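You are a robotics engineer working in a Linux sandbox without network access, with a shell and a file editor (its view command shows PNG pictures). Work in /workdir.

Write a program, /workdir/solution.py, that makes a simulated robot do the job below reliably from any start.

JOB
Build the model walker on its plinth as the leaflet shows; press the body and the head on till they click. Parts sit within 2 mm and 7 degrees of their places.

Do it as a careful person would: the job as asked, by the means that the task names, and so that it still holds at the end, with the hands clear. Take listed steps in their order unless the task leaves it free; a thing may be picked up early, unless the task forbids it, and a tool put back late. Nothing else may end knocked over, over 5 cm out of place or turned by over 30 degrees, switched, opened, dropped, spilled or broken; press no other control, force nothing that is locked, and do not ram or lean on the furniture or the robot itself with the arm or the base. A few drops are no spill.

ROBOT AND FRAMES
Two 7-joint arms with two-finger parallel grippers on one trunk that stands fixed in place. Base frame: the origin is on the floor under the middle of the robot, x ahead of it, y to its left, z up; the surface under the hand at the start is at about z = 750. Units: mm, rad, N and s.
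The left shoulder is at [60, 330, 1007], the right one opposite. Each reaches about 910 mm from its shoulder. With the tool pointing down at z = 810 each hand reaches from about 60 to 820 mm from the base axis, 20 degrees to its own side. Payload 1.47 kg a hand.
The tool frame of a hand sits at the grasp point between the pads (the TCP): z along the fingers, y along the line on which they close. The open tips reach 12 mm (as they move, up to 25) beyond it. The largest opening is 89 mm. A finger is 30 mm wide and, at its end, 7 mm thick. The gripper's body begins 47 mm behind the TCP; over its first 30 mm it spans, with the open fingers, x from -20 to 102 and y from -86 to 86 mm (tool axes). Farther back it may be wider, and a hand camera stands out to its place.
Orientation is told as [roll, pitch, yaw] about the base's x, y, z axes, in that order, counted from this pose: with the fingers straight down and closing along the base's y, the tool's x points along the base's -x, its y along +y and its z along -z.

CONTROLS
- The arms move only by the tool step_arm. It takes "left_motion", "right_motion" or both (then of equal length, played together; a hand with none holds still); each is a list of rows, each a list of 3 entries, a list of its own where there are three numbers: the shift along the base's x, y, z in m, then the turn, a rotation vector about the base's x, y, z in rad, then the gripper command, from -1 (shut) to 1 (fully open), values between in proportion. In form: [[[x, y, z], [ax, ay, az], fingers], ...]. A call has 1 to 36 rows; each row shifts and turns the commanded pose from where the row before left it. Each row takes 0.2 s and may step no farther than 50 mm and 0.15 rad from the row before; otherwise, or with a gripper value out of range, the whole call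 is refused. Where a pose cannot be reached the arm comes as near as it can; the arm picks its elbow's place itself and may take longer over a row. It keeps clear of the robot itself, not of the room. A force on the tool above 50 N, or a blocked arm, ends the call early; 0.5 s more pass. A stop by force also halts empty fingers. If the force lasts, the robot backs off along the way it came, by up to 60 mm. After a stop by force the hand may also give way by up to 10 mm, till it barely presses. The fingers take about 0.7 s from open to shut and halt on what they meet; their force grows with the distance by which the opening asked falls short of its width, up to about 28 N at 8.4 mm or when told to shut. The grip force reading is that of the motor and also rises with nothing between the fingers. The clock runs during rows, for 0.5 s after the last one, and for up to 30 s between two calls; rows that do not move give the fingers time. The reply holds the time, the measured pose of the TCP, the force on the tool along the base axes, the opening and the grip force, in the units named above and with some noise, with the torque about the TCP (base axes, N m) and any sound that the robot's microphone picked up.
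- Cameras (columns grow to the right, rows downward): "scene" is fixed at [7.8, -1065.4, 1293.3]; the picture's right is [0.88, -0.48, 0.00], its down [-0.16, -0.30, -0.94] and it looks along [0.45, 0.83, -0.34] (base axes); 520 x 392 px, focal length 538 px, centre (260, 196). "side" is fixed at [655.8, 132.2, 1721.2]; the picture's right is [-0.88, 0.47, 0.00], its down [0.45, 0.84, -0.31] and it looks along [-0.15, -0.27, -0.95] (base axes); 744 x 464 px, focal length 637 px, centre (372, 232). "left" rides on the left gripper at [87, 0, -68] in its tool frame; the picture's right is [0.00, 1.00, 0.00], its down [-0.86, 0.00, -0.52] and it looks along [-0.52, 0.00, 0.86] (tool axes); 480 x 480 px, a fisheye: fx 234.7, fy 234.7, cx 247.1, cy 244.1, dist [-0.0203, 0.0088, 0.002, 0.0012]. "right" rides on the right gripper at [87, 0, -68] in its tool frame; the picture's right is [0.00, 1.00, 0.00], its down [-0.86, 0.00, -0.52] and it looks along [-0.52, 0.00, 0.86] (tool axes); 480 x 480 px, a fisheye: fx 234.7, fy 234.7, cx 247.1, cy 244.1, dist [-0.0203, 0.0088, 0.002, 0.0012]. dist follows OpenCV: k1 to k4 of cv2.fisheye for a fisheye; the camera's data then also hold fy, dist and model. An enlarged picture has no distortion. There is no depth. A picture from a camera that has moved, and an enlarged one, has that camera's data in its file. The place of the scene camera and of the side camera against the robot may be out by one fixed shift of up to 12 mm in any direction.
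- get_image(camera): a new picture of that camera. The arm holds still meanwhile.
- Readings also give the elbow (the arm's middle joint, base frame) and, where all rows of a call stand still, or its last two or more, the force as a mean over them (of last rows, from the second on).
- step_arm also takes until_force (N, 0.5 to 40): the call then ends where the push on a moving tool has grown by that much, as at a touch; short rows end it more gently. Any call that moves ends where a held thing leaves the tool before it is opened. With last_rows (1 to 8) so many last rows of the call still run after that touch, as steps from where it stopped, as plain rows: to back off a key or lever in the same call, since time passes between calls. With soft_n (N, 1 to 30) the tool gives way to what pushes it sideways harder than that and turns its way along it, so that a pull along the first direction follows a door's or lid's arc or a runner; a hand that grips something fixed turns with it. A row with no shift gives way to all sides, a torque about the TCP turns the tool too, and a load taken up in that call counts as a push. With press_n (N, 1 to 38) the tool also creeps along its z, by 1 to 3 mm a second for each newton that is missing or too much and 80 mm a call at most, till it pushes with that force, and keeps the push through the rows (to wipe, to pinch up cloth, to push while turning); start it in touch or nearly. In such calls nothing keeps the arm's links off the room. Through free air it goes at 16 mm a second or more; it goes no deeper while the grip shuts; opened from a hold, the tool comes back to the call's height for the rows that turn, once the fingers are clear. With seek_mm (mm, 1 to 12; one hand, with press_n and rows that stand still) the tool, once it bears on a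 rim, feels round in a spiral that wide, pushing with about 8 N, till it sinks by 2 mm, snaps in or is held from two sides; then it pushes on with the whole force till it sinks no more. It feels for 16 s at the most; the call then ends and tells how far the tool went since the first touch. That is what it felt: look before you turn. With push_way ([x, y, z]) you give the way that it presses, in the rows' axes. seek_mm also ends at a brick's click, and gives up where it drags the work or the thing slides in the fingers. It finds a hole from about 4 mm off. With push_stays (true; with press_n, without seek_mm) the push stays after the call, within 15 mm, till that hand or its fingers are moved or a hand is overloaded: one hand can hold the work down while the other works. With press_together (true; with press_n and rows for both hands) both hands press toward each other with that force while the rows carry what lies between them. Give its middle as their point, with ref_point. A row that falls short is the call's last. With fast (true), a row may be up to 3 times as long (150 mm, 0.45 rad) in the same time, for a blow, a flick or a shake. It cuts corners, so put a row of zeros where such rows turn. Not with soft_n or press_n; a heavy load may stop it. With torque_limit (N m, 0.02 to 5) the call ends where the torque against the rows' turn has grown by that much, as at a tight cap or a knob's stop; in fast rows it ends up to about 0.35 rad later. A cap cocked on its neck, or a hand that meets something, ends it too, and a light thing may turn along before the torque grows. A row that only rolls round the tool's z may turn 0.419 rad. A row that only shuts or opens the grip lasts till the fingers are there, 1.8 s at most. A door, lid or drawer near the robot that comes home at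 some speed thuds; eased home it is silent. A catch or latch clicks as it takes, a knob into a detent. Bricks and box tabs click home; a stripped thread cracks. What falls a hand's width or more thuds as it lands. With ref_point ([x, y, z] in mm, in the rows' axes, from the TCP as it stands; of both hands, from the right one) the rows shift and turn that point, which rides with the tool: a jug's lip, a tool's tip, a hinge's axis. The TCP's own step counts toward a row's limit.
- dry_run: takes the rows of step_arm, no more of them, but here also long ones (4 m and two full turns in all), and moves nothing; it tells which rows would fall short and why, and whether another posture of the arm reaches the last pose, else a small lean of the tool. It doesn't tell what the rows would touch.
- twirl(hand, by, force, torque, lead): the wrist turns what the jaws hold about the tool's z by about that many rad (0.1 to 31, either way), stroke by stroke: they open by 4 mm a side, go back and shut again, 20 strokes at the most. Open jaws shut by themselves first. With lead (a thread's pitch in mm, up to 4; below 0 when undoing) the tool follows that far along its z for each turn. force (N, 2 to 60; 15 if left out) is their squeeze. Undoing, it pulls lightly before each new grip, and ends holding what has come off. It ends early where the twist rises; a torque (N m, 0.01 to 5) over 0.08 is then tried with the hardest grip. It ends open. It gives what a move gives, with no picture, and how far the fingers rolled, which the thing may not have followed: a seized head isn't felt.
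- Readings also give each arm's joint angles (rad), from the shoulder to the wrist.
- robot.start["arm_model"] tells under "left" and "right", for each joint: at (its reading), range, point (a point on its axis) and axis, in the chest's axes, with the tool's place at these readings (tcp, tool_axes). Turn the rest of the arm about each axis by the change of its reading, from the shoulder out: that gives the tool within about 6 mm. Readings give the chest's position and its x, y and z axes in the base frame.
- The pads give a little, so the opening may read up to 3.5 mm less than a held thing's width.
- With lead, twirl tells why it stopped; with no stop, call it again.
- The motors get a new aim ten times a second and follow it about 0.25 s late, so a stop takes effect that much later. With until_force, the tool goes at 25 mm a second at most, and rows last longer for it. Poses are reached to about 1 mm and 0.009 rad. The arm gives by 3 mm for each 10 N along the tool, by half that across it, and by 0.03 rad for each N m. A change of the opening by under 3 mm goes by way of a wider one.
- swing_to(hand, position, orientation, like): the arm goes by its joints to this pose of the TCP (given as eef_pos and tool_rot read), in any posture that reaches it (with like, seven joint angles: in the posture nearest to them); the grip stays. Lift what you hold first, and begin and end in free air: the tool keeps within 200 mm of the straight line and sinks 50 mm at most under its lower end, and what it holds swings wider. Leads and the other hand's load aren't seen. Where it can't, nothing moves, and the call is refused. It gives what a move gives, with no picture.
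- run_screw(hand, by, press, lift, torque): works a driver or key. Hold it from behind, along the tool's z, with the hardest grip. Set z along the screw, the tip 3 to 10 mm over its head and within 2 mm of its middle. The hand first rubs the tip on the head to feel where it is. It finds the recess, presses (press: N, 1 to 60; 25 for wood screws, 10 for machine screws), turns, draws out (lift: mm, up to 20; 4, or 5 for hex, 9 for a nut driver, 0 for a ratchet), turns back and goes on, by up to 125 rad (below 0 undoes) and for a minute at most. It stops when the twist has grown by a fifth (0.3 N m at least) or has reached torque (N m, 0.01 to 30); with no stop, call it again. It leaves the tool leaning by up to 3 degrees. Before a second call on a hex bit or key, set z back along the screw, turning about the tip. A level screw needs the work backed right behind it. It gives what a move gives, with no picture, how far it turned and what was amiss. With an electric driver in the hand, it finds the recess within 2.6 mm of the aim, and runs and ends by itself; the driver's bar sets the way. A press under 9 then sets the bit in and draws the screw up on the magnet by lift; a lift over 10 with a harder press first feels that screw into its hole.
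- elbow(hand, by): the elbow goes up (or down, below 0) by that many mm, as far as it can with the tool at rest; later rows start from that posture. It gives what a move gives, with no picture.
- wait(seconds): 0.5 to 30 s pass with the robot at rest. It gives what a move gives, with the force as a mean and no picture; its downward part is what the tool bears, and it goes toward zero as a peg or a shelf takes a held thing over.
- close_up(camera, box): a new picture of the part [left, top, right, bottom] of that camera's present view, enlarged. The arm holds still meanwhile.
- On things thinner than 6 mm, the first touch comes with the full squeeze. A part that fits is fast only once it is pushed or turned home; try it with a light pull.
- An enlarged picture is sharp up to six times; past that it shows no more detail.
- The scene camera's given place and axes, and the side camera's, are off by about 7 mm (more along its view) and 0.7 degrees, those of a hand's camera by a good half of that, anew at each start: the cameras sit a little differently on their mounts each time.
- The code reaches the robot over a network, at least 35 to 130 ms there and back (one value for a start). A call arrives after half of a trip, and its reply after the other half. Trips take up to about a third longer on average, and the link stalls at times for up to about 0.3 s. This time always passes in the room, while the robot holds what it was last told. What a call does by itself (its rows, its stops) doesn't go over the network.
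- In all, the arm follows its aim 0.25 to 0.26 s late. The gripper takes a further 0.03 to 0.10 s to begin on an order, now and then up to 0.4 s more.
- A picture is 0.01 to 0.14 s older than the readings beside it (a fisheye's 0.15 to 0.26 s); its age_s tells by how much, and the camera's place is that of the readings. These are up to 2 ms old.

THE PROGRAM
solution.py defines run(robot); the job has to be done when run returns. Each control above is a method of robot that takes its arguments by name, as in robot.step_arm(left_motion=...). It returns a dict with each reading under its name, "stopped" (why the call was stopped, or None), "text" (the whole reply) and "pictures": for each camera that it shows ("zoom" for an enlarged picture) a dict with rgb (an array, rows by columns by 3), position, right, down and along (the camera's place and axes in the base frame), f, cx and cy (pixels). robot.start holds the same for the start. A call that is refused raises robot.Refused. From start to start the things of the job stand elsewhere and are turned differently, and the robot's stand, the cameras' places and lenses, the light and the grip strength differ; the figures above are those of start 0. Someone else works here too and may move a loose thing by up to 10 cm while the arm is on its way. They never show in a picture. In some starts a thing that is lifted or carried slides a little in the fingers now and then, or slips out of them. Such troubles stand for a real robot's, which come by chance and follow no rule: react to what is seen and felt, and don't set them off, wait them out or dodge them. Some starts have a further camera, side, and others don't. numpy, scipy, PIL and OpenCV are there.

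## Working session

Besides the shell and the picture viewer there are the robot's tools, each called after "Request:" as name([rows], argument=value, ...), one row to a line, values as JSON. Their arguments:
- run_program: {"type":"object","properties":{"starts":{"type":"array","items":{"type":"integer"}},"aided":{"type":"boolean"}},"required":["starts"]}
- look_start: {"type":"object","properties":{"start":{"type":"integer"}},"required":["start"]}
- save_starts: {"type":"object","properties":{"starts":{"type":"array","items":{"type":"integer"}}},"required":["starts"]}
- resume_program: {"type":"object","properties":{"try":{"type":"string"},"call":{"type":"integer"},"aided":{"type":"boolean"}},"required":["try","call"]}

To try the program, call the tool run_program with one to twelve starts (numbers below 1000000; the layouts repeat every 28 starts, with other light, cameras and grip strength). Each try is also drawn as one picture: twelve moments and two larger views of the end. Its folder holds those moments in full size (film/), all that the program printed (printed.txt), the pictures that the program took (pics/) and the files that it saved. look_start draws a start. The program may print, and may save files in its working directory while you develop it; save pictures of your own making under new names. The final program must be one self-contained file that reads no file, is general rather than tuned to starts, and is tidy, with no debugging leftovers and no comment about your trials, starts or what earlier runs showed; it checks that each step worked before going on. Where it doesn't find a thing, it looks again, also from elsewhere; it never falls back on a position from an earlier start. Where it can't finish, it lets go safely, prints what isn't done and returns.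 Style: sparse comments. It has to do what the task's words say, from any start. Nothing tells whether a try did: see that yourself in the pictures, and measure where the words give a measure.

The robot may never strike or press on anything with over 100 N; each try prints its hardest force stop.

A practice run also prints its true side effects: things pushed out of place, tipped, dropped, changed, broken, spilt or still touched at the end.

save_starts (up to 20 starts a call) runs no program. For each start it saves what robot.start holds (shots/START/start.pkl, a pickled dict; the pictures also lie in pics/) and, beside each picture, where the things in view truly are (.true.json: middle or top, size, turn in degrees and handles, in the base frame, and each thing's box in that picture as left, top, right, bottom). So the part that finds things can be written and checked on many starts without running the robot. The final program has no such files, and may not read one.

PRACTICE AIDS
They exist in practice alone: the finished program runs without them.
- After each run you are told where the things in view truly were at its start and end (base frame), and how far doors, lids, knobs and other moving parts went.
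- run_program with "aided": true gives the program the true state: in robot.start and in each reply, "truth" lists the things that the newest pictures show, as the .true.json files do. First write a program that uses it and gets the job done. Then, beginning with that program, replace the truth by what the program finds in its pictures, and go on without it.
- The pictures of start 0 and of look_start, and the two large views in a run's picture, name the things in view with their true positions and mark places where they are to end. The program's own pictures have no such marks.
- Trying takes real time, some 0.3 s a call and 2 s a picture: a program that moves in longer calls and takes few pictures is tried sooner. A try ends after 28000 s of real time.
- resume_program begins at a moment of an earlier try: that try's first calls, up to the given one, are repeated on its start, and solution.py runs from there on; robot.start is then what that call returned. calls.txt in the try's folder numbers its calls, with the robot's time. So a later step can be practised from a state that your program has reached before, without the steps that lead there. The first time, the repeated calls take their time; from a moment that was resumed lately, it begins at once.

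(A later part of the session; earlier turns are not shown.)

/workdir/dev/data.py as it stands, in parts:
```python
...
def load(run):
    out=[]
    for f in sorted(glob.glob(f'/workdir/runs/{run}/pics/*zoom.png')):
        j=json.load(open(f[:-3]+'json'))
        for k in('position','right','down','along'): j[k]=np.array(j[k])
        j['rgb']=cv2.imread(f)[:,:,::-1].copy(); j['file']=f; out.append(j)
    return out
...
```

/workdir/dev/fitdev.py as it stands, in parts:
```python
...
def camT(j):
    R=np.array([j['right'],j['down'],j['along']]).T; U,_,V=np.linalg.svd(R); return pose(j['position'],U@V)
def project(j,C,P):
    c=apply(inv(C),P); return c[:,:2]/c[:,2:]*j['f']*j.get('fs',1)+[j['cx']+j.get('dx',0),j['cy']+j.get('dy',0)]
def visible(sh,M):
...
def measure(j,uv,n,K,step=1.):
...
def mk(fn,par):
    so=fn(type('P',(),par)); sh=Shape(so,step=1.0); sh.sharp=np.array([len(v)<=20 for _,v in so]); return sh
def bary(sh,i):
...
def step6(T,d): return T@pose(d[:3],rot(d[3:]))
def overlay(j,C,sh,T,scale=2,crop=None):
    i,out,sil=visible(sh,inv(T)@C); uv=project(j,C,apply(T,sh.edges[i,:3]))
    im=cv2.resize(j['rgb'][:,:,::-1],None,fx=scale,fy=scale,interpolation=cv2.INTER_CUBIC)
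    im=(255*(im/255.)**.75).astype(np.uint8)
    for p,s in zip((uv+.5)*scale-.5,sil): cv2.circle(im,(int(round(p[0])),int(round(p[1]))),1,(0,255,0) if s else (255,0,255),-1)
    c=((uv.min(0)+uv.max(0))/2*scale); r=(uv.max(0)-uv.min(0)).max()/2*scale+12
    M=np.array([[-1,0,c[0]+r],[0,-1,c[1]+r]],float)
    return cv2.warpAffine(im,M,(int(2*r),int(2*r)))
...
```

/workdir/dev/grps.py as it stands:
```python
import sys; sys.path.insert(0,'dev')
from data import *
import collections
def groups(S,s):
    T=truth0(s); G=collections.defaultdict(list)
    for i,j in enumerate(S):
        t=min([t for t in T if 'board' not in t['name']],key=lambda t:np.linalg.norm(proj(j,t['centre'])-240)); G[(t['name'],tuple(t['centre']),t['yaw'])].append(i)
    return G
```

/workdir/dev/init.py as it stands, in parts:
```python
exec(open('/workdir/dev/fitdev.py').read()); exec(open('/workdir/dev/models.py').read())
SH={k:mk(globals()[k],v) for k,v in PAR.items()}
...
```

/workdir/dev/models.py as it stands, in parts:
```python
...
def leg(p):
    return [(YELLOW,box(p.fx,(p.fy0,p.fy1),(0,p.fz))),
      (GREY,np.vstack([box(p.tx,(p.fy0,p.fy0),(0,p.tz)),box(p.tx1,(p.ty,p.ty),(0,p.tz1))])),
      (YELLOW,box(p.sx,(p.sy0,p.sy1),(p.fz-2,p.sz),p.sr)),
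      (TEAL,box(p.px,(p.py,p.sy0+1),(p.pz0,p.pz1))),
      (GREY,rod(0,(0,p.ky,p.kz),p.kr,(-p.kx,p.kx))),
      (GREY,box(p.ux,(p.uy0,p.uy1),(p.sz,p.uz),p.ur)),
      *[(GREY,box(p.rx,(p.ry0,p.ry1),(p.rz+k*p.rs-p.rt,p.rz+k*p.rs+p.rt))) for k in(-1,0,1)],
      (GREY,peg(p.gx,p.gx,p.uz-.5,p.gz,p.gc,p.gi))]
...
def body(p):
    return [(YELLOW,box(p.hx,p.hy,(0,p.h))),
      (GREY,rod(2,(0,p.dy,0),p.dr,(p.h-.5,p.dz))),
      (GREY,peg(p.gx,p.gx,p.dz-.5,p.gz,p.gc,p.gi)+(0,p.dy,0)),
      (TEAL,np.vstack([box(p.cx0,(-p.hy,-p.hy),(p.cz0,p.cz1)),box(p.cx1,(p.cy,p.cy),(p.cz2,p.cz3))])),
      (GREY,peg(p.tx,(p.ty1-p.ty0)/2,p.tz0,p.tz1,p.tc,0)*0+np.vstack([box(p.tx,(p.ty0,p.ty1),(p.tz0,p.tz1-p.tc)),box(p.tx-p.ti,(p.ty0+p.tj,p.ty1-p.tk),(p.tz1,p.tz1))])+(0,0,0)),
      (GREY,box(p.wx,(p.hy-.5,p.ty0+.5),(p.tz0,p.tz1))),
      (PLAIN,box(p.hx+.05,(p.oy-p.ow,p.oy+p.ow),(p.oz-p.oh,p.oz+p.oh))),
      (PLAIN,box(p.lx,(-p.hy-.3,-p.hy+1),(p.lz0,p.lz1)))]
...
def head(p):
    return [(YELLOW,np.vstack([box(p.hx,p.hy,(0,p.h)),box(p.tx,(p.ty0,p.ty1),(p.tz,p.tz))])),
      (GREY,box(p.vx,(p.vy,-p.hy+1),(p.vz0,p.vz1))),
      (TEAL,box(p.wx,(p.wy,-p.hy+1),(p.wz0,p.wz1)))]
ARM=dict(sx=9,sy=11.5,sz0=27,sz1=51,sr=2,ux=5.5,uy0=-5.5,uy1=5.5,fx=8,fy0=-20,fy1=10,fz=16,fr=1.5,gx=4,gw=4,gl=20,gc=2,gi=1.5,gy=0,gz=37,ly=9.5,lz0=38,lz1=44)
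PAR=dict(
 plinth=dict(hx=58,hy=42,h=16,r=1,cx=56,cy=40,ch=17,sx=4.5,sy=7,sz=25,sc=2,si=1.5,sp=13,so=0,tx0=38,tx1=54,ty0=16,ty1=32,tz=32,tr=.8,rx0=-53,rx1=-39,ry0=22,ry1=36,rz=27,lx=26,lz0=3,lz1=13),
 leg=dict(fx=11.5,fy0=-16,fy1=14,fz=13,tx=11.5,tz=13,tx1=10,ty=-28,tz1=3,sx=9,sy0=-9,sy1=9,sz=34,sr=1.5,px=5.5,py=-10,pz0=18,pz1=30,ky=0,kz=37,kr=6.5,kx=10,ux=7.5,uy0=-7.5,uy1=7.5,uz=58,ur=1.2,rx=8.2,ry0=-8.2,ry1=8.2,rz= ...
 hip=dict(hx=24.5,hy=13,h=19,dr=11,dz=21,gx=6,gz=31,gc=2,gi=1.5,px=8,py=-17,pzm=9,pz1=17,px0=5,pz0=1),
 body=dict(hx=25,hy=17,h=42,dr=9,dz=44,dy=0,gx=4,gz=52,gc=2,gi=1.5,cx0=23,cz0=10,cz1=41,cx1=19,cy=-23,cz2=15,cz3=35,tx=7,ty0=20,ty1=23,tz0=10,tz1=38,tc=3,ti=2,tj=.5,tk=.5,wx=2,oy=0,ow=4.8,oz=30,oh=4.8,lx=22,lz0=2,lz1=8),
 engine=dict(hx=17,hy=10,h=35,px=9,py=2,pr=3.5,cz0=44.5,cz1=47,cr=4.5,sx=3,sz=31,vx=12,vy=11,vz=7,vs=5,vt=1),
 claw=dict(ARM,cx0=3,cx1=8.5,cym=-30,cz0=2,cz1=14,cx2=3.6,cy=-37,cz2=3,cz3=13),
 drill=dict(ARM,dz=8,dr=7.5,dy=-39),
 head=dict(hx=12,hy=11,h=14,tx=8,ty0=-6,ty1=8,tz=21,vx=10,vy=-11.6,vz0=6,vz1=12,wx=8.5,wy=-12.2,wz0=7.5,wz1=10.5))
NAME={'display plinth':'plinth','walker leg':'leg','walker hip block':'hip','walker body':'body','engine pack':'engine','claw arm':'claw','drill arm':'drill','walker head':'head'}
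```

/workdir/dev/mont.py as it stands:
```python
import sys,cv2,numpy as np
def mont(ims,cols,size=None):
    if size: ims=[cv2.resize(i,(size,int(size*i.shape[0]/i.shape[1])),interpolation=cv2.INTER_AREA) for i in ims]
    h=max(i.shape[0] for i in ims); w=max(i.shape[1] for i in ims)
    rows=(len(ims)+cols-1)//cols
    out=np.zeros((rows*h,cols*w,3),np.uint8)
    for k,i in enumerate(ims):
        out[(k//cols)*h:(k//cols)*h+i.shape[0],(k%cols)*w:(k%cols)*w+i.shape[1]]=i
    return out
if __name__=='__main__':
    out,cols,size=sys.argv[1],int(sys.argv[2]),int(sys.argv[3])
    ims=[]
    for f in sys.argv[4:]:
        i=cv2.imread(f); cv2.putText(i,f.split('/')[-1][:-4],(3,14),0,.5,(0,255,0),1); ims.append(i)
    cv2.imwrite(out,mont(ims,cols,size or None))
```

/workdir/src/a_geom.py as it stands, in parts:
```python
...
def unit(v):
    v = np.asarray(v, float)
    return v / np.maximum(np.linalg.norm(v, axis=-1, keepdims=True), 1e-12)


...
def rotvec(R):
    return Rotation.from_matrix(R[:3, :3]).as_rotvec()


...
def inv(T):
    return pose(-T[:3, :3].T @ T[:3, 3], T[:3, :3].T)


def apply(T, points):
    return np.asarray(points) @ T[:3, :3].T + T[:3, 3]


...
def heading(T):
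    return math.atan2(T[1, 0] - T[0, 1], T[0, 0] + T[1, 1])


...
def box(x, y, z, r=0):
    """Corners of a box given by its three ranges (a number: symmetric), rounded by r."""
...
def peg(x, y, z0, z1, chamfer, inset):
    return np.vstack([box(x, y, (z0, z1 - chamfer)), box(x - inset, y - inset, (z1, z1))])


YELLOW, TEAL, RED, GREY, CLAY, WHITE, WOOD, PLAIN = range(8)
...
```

View /workdir/pics/m.png

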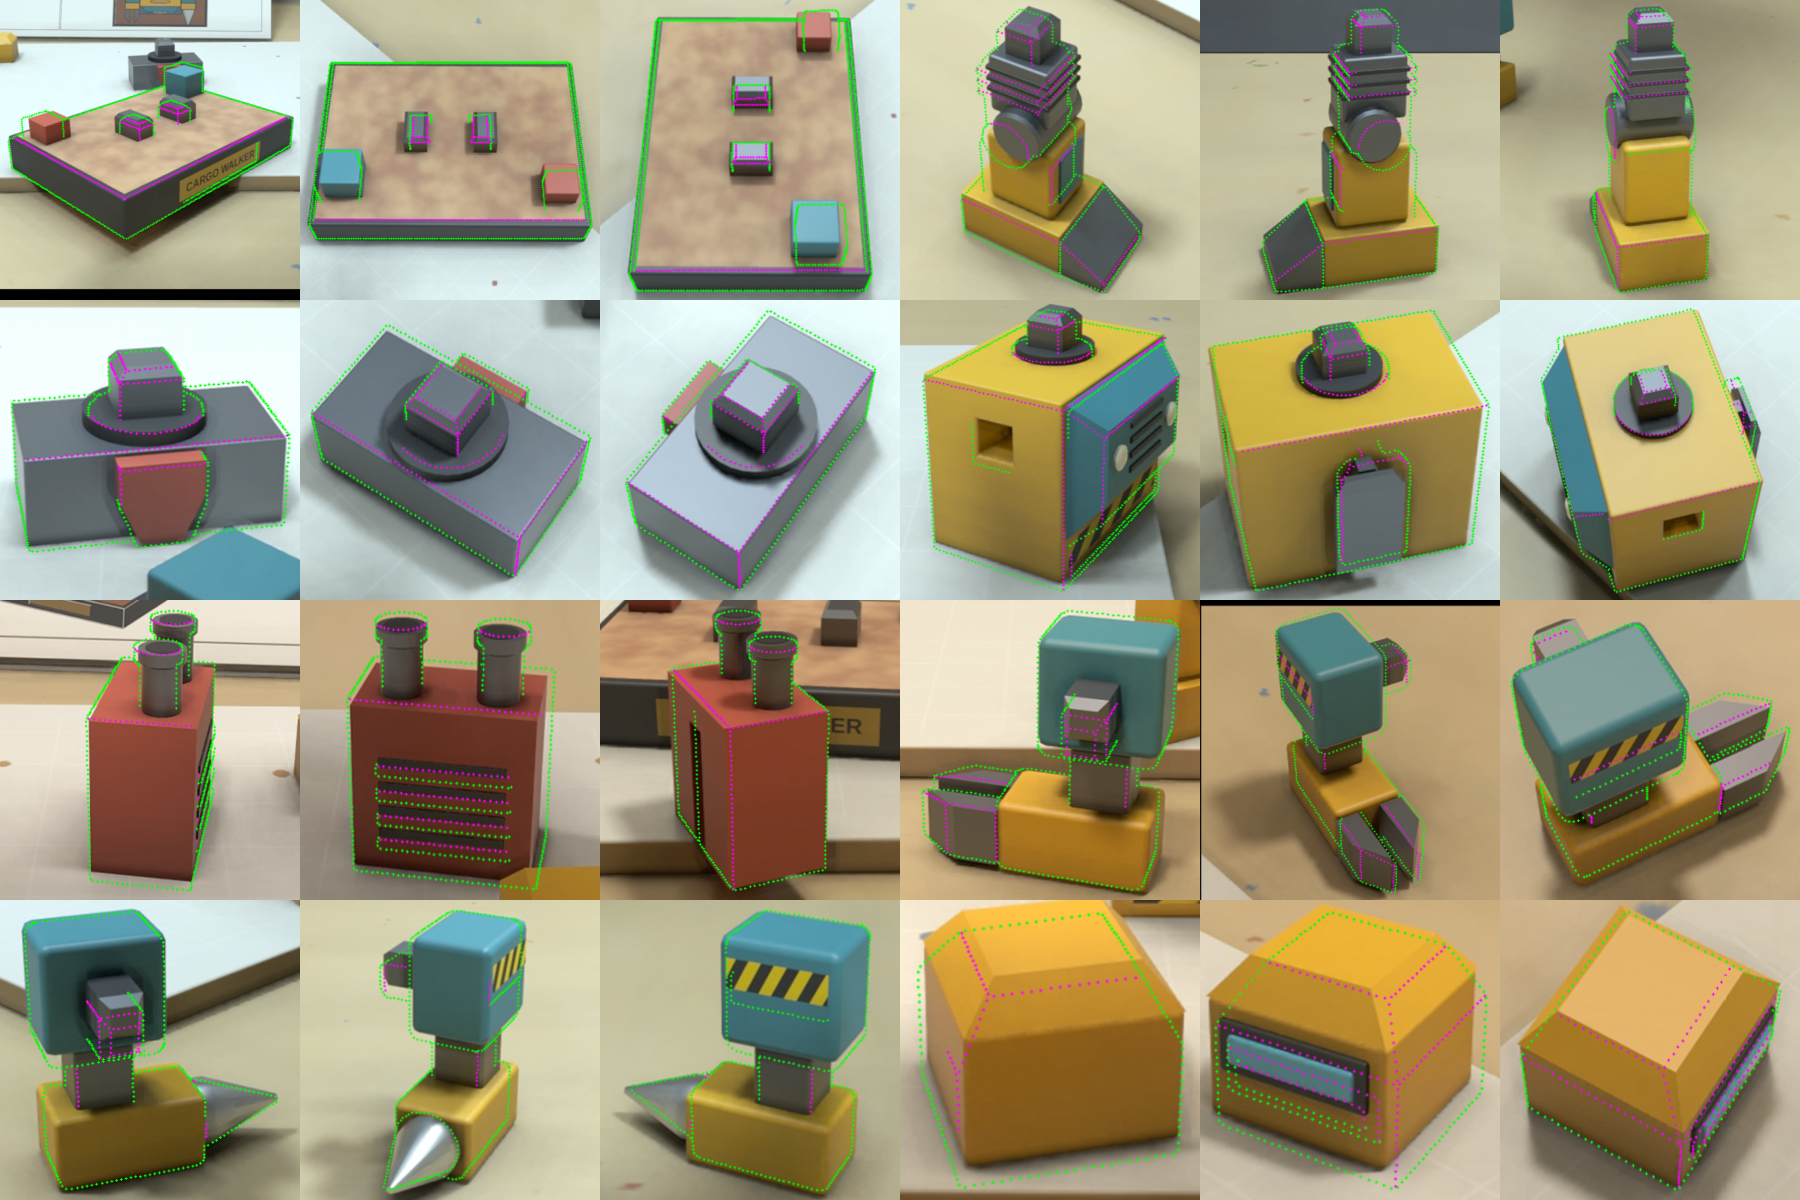

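```bash
cd /workdir/dev; python3 - <<'EOF'
s=open('models.py').read()
s=s.replace("box(p.tx,(p.ty0,p.ty1),(p.tz,p.tz))])),","box(p.mx,(p.my0,p.my1),(p.mz,p.mz)),box(p.tx,(p.ty0,p.ty1),(p.tz,p.tz))])),")
s=s.replace("head=dict(hx=12,hy=11,h=14,tx=8,ty0=-6,ty1=8,tz=21,","head=dict(hx=11.5,hy=11,h=13,mx=9,my0=-8,my1=9,mz=18,tx=6.5,ty0=-5,ty1=7,tz=21,")
s=s.replace("(GREY,peg(p.tx,(p.ty1-p.ty0)/2,p.tz0,p.tz1,p.tc,0)*0+np.vstack(","(GREY,np.vstack(").replace("(p.tz1,p.tz1))])+(0,0,0)),","(p.tz1,p.tz1))])),")
s=s.replace("sz0=27,sz1=51","sz0=29,sz1=51").replace("gz=37,ly=9.5,lz0=38,lz1=44","gz=39,ly=9.5,lz0=40,lz1=46").replace("tx0=38,tx1=54,ty0=16,ty1=32","tx0=37,tx1=53,ty0=16,ty1=31").replace("rx0=-53,rx1=-39,ry0=22,ry1=36","rx0=-52,rx1=-38,ry0=21,ry1=35")
s=s.replace("sx=9,sy0=-9,sy1=9,sz=34","sx=8.5,sy0=-8.5,sy1=8.5,sz=34").replace("ky=0,kz=37","ky=-2,kz=37").replace("vz=7,vs=5","vz=8,vs=5")
open('models.py','w').write(s)
EOF
cat > ba.py <<'EOF'
exec(open('/workdir/dev/fitdev.py').read()); exec(open('/workdir/dev/models.py').read())
PAR0=PAR
OBS,POS,CAL,PARS=pickle.load(open('/workdir/dev/state.pkl','rb'))
if 'reset' not in sys.argv:
    PAR={k:{n:PARS[k].get(n,v) for n,v in PAR0[k].items()} for k in PAR0}
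for a in sys.argv:
    if '=' in a:
        kn,v=a.split('='); k,n=kn.split('.'); PAR[k][n]=float(v)
FIX=globals().get('FIXED',{})
for k in FIX: PAR[k].update(FIX[k])
def corners(k,par): return np.vstack([v for _,v in globals()[k](type('P',(),par))])
def iterate(K,fitpar,use=None):
    SH={k:mk(globals()[k],v) for k,v in PAR.items()}
    idx={};n=0
    for c in CAL: idx[c]=n;n+=9
    for o in POS: idx[o]=n;n+=6
    DV={}
    for k in PAR:
        idx[k]=n;n+=len(PAR[k]); V=SH[k].corners
        DV[k]=np.array([(corners(k,dict(PAR[k],**{p:v+.01}))-V)/.01*(fitpar and p not in FIX.get(k,{})) for p,v in PAR[k].items()])
    H=np.zeros((n,n));g=np.zeros(n);st={}
    for o in OBS:
        if use and o['k'] not in use: continue
        j=o['j'];k=o['k'];sh=SH[k];T=POS[o['obj']];C=camT(j)@CAL[o['cam']]
        ex=EX.setdefault(o['cam'],np.zeros(3)); j['fs'],j['dx'],j['dy']=1+ex[0],ex[1],ex[2]
        i,out,sil=visible(sh,inv(T)@C); P=sh.edges[i,:3]; W=apply(T,P); uv=project(j,C,W)
        t=unit(project(j,C,apply(T,P+.1*sh.edges[i,3:6]))-uv); nn=np.c_[-t[:,1],t[:,0]]
        nn*=np.sign(((project(j,C,apply(T,P+.1*out))-uv)*nn).sum(1))[:,None]
        d,w=measure(j,uv,nn,K); c=apply(inv(C),W)
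        G=np.c_[nn,-(nn*c[:,:2]).sum(1)/c[:,2]]*j['f']/c[:,2:]
        Gp=G@(inv(C)@T)[:3,:3]
        A,B,F=bary(sh,i); dP=DV[k][:,A]*(1-F)[:,None]+DV[k][:,B]*F[:,None]
        J=np.c_[-G,-np.cross(c,G),(nn*c[:,:2]/c[:,2:]).sum(1)*j['f'],nn,Gp,np.cross(P,Gp),(dP*Gp).sum(2).T]
        cols=np.r_[idx[o['cam']]+np.arange(9),idx[o['obj']]+np.arange(6),idx[k]+np.arange(len(PAR[k]))]
        ww=w/(1+(d/max(K/5,.6))**2)
        H[np.ix_(cols,cols)]+=J.T@(J*ww[:,None]); g[cols]+=J.T@(ww*d)
        o['res']=np.median(abs(d[w>.3])) if (w>.3).any() else 9; st.setdefault(k,[]).append(o['res'])
    D=np.ones(n)*3.
    for c in CAL:
        D[idx[c]+3:idx[c]+6]=1e3; D[idx[c]+6]=1e4 if 'fs' in sys.argv else 1e14; D[idx[c]+7:idx[c]+9]=1e9
    for o in POS:
        a=idx[o]; T=POS[o]; e=T[:3,:3].T@np.cross(T[:3,2],Z); H[a+3,a+3]+=1e9;H[a+4,a+4]+=1e9; g[a+3:a+5]+=1e9*e[:2]
    for k in PAR:
        a=idx[k]; m=len(PAR[k]); H[a+np.arange(m),a+np.arange(m)]+=2; g[a:a+m]+=2*np.array([PAR0[k][p]-v for p,v in PAR[k].items()])*fitpar
    x=np.linalg.solve(H+np.diag(D),g)
    for c in CAL: CAL[c]=step6(CAL[c],x[idx[c]:idx[c]+6]); EX[c]=EX.get(c,np.zeros(3))+x[idx[c]+6:idx[c]+9]
    for o in POS: POS[o]=step6(POS[o],x[idx[o]:idx[o]+6])
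    for k in PAR:
        for m,p in enumerate(PAR[k]): PAR[k][p]+=np.clip(x[idx[k]+m],-.7,.7)*(p not in FIX.get(k,{}))
    print(K,{k:round(np.median(v),2) for k,v in st.items()},flush=True)
    return SH
EX={}
for a in sys.argv[1].split(','):
    SH=iterate(int(a.rstrip('p')),a.endswith('p'))
for c in CAL: print(c,CAL[c][:3,3].round(2),rotvec(CAL[c]).round(4),EX[c].round(4))
for o,T in POS.items(): print(o,T[:3,3].round(2),round(np.degrees(heading(T)),2))
for k in PAR: print(k,' '.join(f'{p}={v:.2f}' for p,v in PAR[k].items()))
for o in OBS: o['j'].pop('fl',0)
pickle.dump((OBS,POS,CAL,PAR),open('/workdir/dev/state.pkl','wb'))
EOF
time python3 ba.py 14,14,12,10,10,10p,10p,8p,8p,8p,6p,6p,6p,5p,4p,4p,4p,3p,3p reset
```

```text
14 {'plinth': np.float64(2.16), 'leg': np.float64(3.71), 'hip': np.float64(2.3), 'drill': np.float64(3.12), 'body': np.float64(3.71), 'engine': np.float64(2.68), 'claw': np.float64(3.78), 'head': np.float64(4.34)}
14 {'plinth': np.float64(2.04), 'leg': np.float64(3.32), 'hip': np.float64(1.86), 'drill': np.float64(2.55), 'body': np.float64(3.23), 'engine': np.float64(2.25), 'claw': np.float64(3.1), 'head': np.float64(3.62)}
12 {'plinth': np.float64(1.99), 'leg': np.float64(2.65), 'hip': np.float64(1.55), 'drill': np.float64(2.1), 'body': np.float64(2.59), 'engine': np.float64(2.19), 'claw': np.float64(2.75), 'head': np.float64(3.11)}
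10 {'plinth': np.float64(1.87), 'leg': np.float64(2.32), 'hip': np.float64(1.49), 'drill': np.float64(2.01), 'body': np.float64(2.1), 'engine': np.float64(1.83), 'claw': np.float64(2.6), 'head': np.float64(2.63)}
10 {'plinth': np.float64(1.86), 'leg': np.float64(2.36), 'hip': np.float64(1.48), 'drill': np.float64(1.99), 'body': np.float64(2.11), 'engine': np.float64(1.81), 'claw': np.float64(2.46), 'head': np.float64(2.78)}
10 {'plinth': np.float64(1.77), 'leg': np.float64(2.3), 'hip': np.float64(1.52), 'drill': np.float64(1.94), 'body': np.float64(2.0), 'engine': np.float64(1.88), 'claw': np.float64(2.32), 'head': np.float64(2.43)}
10 {'plinth': np.float64(1.68), 'leg': np.float64(1.83), 'hip': np.float64(1.08), 'drill': np.float64(1.06), 'body': np.float64(1.48), 'engine': np.float64(1.08), 'claw': np.float64(1.86), 'head': np.float64(1.67)}
8 {'plinth': np.float64(1.58), 'leg': np.float64(1.28), 'hip': np.float64(1.06), 'drill': np.float64(0.9), 'body': np.float64(1.08), 'engine': np.float64(0.94), 'claw': np.float64(1.77), 'head': np.float64(1.2)}
8 {'plinth': np.float64(1.32), 'leg': np.float64(1.18), 'hip': np.float64(1.06), 'drill': np.float64(0.78), 'body': np.float64(0.95), 'engine': np.float64(0.92), 'claw': np.float64(1.79), 'head': np.float64(1.0)}
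8 {'plinth': np.float64(1.21), 'leg': np.float64(1.12), 'hip': np.float64(1.07), 'drill': np.float64(0.75), 'body': np.float64(0.84), 'engine': np.float64(0.86), 'claw': np.float64(1.73), 'head': np.float64(1.0)}
6 {'plinth': np.float64(1.07), 'leg': np.float64(1.01), 'hip': np.float64(1.05), 'drill': np.float64(0.7), 'body': np.float64(0.79), 'engine': np.float64(0.74), 'claw': np.float64(1.55), 'head': np.float64(0.92)}
6 {'plinth': np.float64(1.02), 'leg': np.float64(0.98), 'hip': np.float64(1.09), 'drill': np.float64(0.65), 'body': np.float64(0.77), 'engine': np.float64(0.73), 'claw': np.float64(1.49), 'head': np.float64(0.87)}
6 {'plinth': np.float64(0.93), 'leg': np.float64(0.95), 'hip': np.float64(1.09), 'drill': np.float64(0.67), 'body': np.float64(0.72), 'engine': np.float64(0.73), 'claw': np.float64(1.52), 'head': np.float64(0.84)}
5 {'plinth': np.float64(0.9), 'leg': np.float64(0.92), 'hip': np.float64(1.07), 'drill': np.float64(0.61), 'body': np.float64(0.69), 'engine': np.float64(0.72), 'claw': np.float64(1.37), 'head': np.float64(0.77)}
4 {'plinth': np.float64(0.87), 'leg': np.float64(0.9), 'hip': np.float64(1.05), 'drill': np.float64(0.6), 'body': np.float64(0.65), 'engine': np.float64(0.65), 'claw': np.float64(1.17), 'head': np.float64(0.69)}
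4 {'plinth': np.float64(0.86), 'leg': np.float64(0.9), 'hip': np.float64(1.03), 'drill': np.float64(0.61), 'body': np.float64(0.58), 'engine': np.float64(0.62), 'claw': np.float64(1.1), 'head': np.float64(0.7)}
4 {'plinth': np.float64(0.85), 'leg': np.float64(0.9), 'hip': np.float64(1.0), 'drill': np.float64(0.6), 'body': np.float64(0.54), 'engine': np.float64(0.59), 'claw': np.float64(1.04), 'head': np.float64(0.66)}
3 {'plinth': np.float64(0.76), 'leg': np.float64(0.84), 'hip': np.float64(0.95), 'drill': np.float64(0.58), 'body': np.float64(0.51), 'engine': np.float64(0.54), 'claw': np.float64(0.9), 'head': np.float64(0.62)}
3 {'plinth': np.float64(0.75), 'leg': np.float64(0.84), 'hip': np.float64(0.94), 'drill': np.float64(0.57), 'body': np.float64(0.5), 'engine': np.float64(0.46), 'claw': np.float64(0.87), 'head': np.float64(0.63)}
(17, 'right') [-0.84  0.07 -5.74] [-0.0011  0.0027 -0.0029] [ 0. -0.  0.]
(17, 'left') [  1.5    1.35 -11.7 ] [ 0.0091  0.0017 -0.0078] [ 0. -0. -0.]
(12, 'right') [ 0.67 -6.37 -3.77] [ 0.0057  0.0111 -0.0055] [-0. -0.  0.]
(12, 'left') [-4.3  -2.3  -9.06] [ 0.0115 -0.0008  0.0092] [-0.  0.  0.]
(17, (494.0, 47.0, 775.0)) [493.7   47.54 758.34] -45.17
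(17, (377.0, -123.0, 783.0)) [ 375.59 -117.72  749.06] 14.32
(17, (613.0, 42.0, 774.0)) [615.38  42.31 758.64] -78.88
(17, (451.0, -239.0, 775.0)) [ 441.34 -227.31  749.41] 64.6
(17, (611.0, -164.0, 785.0)) [ 611.58 -163.5   758.59] -30.02
(17, (351.0, 219.0, 783.0)) [345.74 217.21 749.12] 114.31
(17, (659.0, 225.0, 782.0)) [658.67 225.19 758.53] 170.65
(12, (434.0, 9.0, 775.0)) [436.    -5.67 749.29] 163.15
(12, (557.0, -142.0, 785.0)) [ 557.01 -142.24  758.15] -89.73
(12, (494.0, -107.0, 769.0)) [ 493.9  -107.81  757.59] 104.41
(12, (510.0, 192.0, 775.0)) [510.11 190.76 758.21] 171.08
(12, (520.0, 276.0, 782.0)) [520.86 275.51 757.82] 112.43
plinth hx=59.00 hy=42.75 h=17.59 r=0.90 cx=56.78 cy=39.91 ch=18.73 sx=5.04 sy=8.12 sz=28.36 sc=2.03 si=1.39 sp=15.26 so=-0.06 tx0=36.81 tx1=53.11 ty0=14.30 ty1=30.41 tz=32.48 tr=0.96 rx0=-52.91 rx1=-38.57 ry0=18.22 ry1=32.59 rz=28.33 lx=28.81 lz0=4.23 lz1=15.07
leg fx=11.60 fy0=-14.07 fy1=16.40 fz=14.06 tx=11.67 tz=13.99 tx1=11.70 ty=-27.31 tz1=3.00 sx=8.53 sy0=-8.29 sy1=8.90 sz=36.52 sr=0.52 px=5.72 py=-10.71 pz0=18.78 pz1=34.31 ky=-1.01 kz=39.79 kr=6.64 kx=10.10 ux=7.11 uy0=-7.96 uy1=8.13 uz=59.44 ur=0.84 rx=7.58 ry0=-8.24 ry1=8.95 rz=53.09 rs=3.07 rt=0.28 gx=4.63 gz=68.72 gc=2.02 gi=1.57
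hip hx=24.87 hy=13.02 h=18.19 dr=12.23 dz=21.31 gx=6.02 gz=31.74 gc=2.29 gi=1.36 px=8.11 py=-17.20 pzm=10.44 pz1=17.41 px0=3.70 pz0=0.22
body hx=25.41 hy=17.28 h=42.77 dr=9.21 dz=45.09 dy=-0.95 gx=4.61 gz=53.33 gc=2.03 gi=1.54 cx0=23.52 cz0=10.23 cz1=41.97 cx1=18.41 cy=-24.52 cz2=17.53 cz3=35.90 tx=7.19 ty0=21.03 ty1=24.23 tz0=8.11 tz1=38.83 tc=4.34 ti=1.69 tj=-0.09 tk=0.97 wx=0.87 oy=-0.80 ow=4.10 oz=30.69 oh=4.11 lx=22.14 lz0=2.68 lz1=6.87
engine hx=17.30 hy=10.82 h=34.68 px=9.18 py=2.55 pr=3.97 cz0=45.44 cz1=47.91 cr=4.82 sx=2.29 sz=31.00 vx=12.15 vy=11.30 vz=8.37 vs=5.10 vt=1.09
claw sx=9.09 sy=12.24 sz0=29.16 sz1=51.34 sr=1.79 ux=5.61 uy0=-5.98 uy1=5.83 fx=9.47 fy0=-20.44 fy1=11.28 fz=15.56 fr=1.52 gx=4.09 gw=4.12 gl=20.80 gc=2.27 gi=1.47 gy=-0.03 gz=40.31 ly=9.97 lz0=41.14 lz1=47.13 cx0=3.08 cx1=9.15 cym=-29.65 cz0=0.98 cz1=13.44 cx2=3.07 cy=-37.95 cz2=1.15 cz3=13.43
drill sx=9.15 sy=12.18 sz0=29.36 sz1=51.68 sr=1.81 ux=5.56 uy0=-6.05 uy1=6.10 fx=9.38 fy0=-20.65 fy1=11.51 fz=15.96 fr=2.04 gx=4.08 gw=4.14 gl=20.48 gc=2.01 gi=1.52 gy=0.01 gz=40.48 ly=10.30 lz0=41.74 lz1=47.56 dz=7.71 dr=8.13 dy=-40.88
head hx=12.09 hy=11.71 h=15.91 mx=10.32 my0=-9.86 my1=9.72 mz=19.62 tx=7.94 ty0=-8.12 ty1=8.26 tz=21.66 vx=10.40 vy=-11.94 vz0=7.06 vz1=13.05 wx=8.69 wy=-12.81 wz0=7.52 wz1=13.11
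real	0m29.685s
user	0m47.427s
sys	0m3.887s
```

```bash
cd /workdir/dev; sed -i 's/round(np.median(v),2) for k/float(round(np.median(v),2)) for k/' ba.py; python3 - <<'EOF'
s=open('ba.py').read()
s=s.replace("""        H[np.ix_(cols,cols)]+=J.T@(J*ww[:,None]); g[cols]+=J.T@(ww*d)
""","""        Hj=J.T@(J*ww[:,None]); gj=J.T@(ww*d)
        Jv=J[:,:6]; lam=np.r_[[1/.15**2]*3,[1/.0005**2]*3]*3
        Hv=Jv.T@(Jv*ww[:,None])+np.diag(lam); Bv=Jv.T@(J*ww[:,None]); gv=Jv.T@(ww*d)-lam*o['dv']
        Hj-=Bv.T@np.linalg.solve(Hv,Bv); gj-=Bv.T@np.linalg.solve(Hv,gv); o['schur']=(Hv,Bv,gv,cols)
        H[np.ix_(cols,cols)]+=Hj; g[cols]+=gj
""").replace("C=camT(j)@CAL[o['cam']]","C=step6(camT(j)@CAL[o['cam']],o.setdefault('dv',np.zeros(6)))")
s=s.replace("    for c in CAL: CAL[c]=step6","""    for o in OBS:
        Hv,Bv,gv,cols=o.pop('schur'); o['dv']=o['dv']+np.linalg.solve(Hv,gv-Bv@x[cols])
    for c in CAL: CAL[c]=step6""")
s=s.replace("for o in OBS: o['j'].pop","print('view shift rms mm',np.std([[o['dv'][0]+200*o['dv'][4],o['dv'][1]-200*o['dv'][3],o['dv'][2]] for o in OBS],axis=0).round(3))\nfor o in OBS: o['j'].pop")
open('ba.py','w').write(s)
open('models.py','a').write("FIXED=dict(plinth=dict(hx=58,hy=42),body=dict(hx=25,hy=17,h=42),engine=dict(hx=17))\n")
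EOF
time python3 ba.py 10p,8p,8p,8p,6p,6p,6p,5p,4p,4p,4p,3p,3p,3p,3p fs | tail -29
cat > ov.py <<'EOF'
exec(open('/workdir/dev/fitdev.py').read()); exec(open('/workdir/dev/models.py').read())
OBS,POS,CAL,PAR=pickle.load(open('/workdir/dev/state.pkl','rb'))
from mont import mont
ims=[]
for a in sys.argv[3:]:
    k,ii=a.split(':'); sh=mk(globals()[k],PAR[k]); os_=[o for o in OBS if o['k']==k]
    for i in ii.split(','):
        o=os_[int(i)]; ims.append(overlay(o['j'],step6(camT(o['j'])@CAL[o['cam']],o['dv']),sh,POS[o['obj']],2))
cv2.imwrite('/workdir/pics/m.png',mont(ims,int(sys.argv[1]),int(sys.argv[2])))
EOF
python3 ov.py 4 450 leg:0,3,12,13 head:0,3,4,5 body:9,11,15,2 claw:0,2 hip:0 engine:8
```

```text
3 {'plinth': 0.11, 'leg': 0.24, 'hip': 0.21, 'drill': 0.19, 'body': 0.26, 'engine': 0.16, 'claw': 0.17, 'head': 0.35}
3 {'plinth': 0.11, 'leg': 0.23, 'hip': 0.2, 'drill': 0.19, 'body': 0.26, 'engine': 0.16, 'claw': 0.17, 'head': 0.33}
3 {'plinth': 0.11, 'leg': 0.22, 'hip': 0.21, 'drill': 0.18, 'body': 0.26, 'engine': 0.16, 'claw': 0.17, 'head': 0.33}
3 {'plinth': 0.11, 'leg': 0.21, 'hip': 0.21, 'drill': 0.18, 'body': 0.26, 'engine': 0.16, 'claw': 0.17, 'head': 0.32}
(17, 'right') [-0.47 -0.8  -4.59] [-0.0062  0.0006 -0.0006] [ 0.0105 -0.     -0.    ]
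(17, 'left') [ 1.99  0.36 -9.05] [ 0.0034 -0.0005 -0.0075] [ 0.0042 -0.     -0.    ]
(12, 'right') [ 1.27 -5.93  0.27] [ 0.0055  0.0077 -0.0015] [-0.0027 -0.     -0.    ]
(12, 'left') [-4.67 -1.83 -6.31] [0.0104 0.0014 0.0087] [ 0.0018 -0.      0.    ]
(17, (494.0, 47.0, 775.0)) [493.87  47.5  759.11] -45.27
(17, (377.0, -123.0, 783.0)) [ 375.65 -117.72  750.18] 14.07
(17, (613.0, 42.0, 774.0)) [615.41  42.4  759.25] -79.06
(17, (451.0, -239.0, 775.0)) [ 441.49 -227.4   750.44] 64.48
(17, (611.0, -164.0, 785.0)) [ 611.68 -163.64  759.09] -30.19
(17, (351.0, 219.0, 783.0)) [345.86 217.18 750.12] 114.24
(17, (659.0, 225.0, 782.0)) [658.56 225.44 759.3 ] 170.39
(12, (434.0, 9.0, 775.0)) [436.06  -5.68 750.63] 162.86
(12, (557.0, -142.0, 785.0)) [ 557.02 -142.03  759.04] -90.16
(12, (494.0, -107.0, 769.0)) [ 493.9  -107.78  758.71] 104.21
(12, (510.0, 192.0, 775.0)) [510.26 190.93 759.51] 171.16
(12, (520.0, 276.0, 782.0)) [520.82 275.61 759.02] 112.55
plinth hx=58.00 hy=42.00 h=18.01 r=1.03 cx=55.13 cy=39.12 ch=18.14 sx=4.98 sy=8.00 sz=28.13 sc=1.98 si=1.46 sp=15.03 so=0.01 tx0=36.10 tx1=52.03 ty0=14.06 ty1=30.04 tz=32.19 tr=0.90 rx0=-52.05 rx1=-38.09 ry0=18.05 ry1=32.09 rz=28.21 lx=28.05 lz0=4.12 lz1=14.52
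leg fx=11.46 fy0=-13.99 fy1=15.92 fz=13.76 tx=11.58 tz=13.05 tx1=11.56 ty=-26.22 tz1=3.98 sx=8.46 sy0=-9.98 sy1=8.91 sz=36.03 sr=1.20 px=5.40 py=-10.69 pz0=18.31 pz1=34.04 ky=-1.10 kz=38.96 kr=6.40 kx=10.00 ux=6.98 uy0=-8.00 uy1=7.99 uz=58.28 ur=0.83 rx=7.44 ry0=-8.68 ry1=8.39 rz=51.89 rs=2.95 rt=0.27 gx=4.52 gz=67.40 gc=1.97 gi=1.50
hip hx=24.50 hy=12.97 h=17.85 dr=12.08 dz=21.05 gx=6.04 gz=31.11 gc=1.96 gi=1.49 px=8.06 py=-17.06 pzm=10.00 pz1=17.01 px0=3.68 pz0=0.10
body hx=25.00 hy=17.00 h=42.00 dr=9.04 dz=44.22 dy=-0.98 gx=4.53 gz=52.32 gc=1.98 gi=1.50 cx0=23.18 cz0=9.95 cz1=41.23 cx1=18.13 cy=-24.11 cz2=18.05 cz3=35.17 tx=7.06 ty0=20.79 ty1=23.79 tz0=7.99 tz1=37.61 tc=3.32 ti=2.10 tj=0.06 tk=0.81 wx=0.61 oy=-0.91 ow=4.17 oz=30.48 oh=4.32 lx=22.10 lz0=2.53 lz1=8.10
engine hx=17.00 hy=10.55 h=34.13 px=9.03 py=2.51 pr=3.90 cz0=44.72 cz1=47.17 cr=4.76 sx=2.26 sz=31.00 vx=11.98 vy=10.89 vz=8.35 vs=5.01 vt=1.28
claw sx=8.94 sy=11.97 sz0=28.61 sz1=50.54 sr=1.71 ux=5.73 uy0=-5.73 uy1=5.78 fx=8.96 fy0=-20.08 fy1=11.00 fz=15.31 fr=1.26 gx=4.01 gw=4.03 gl=20.08 gc=1.94 gi=1.52 gy=-0.02 gz=39.57 ly=10.06 lz0=40.66 lz1=46.66 cx0=3.00 cx1=9.03 cym=-29.15 cz0=1.30 cz1=13.39 cx2=3.01 cy=-37.21 cz2=1.34 cz3=13.40
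drill sx=8.97 sy=11.96 sz0=28.66 sz1=50.60 sr=1.70 ux=5.61 uy0=-5.82 uy1=5.83 fx=9.05 fy0=-20.17 fy1=11.07 fz=15.42 fr=1.52 gx=4.01 gw=4.04 gl=20.14 gc=1.94 gi=1.54 gy=0.00 gz=39.66 ly=10.06 lz0=40.69 lz1=46.42 dz=7.40 dr=8.09 dy=-40.27
head hx=11.84 hy=11.45 h=16.40 mx=10.21 my0=-9.14 my1=9.52 mz=19.29 tx=7.66 ty0=-8.01 ty1=8.08 tz=21.31 vx=9.90 vy=-12.21 vz0=7.41 vz1=12.46 wx=8.47 wy=-12.51 wz0=7.64 wz1=12.86
view shift rms mm [0.329 0.284 0.112]
real	0m25.745s
user	0m40.154s
sys	0m3.577s
```

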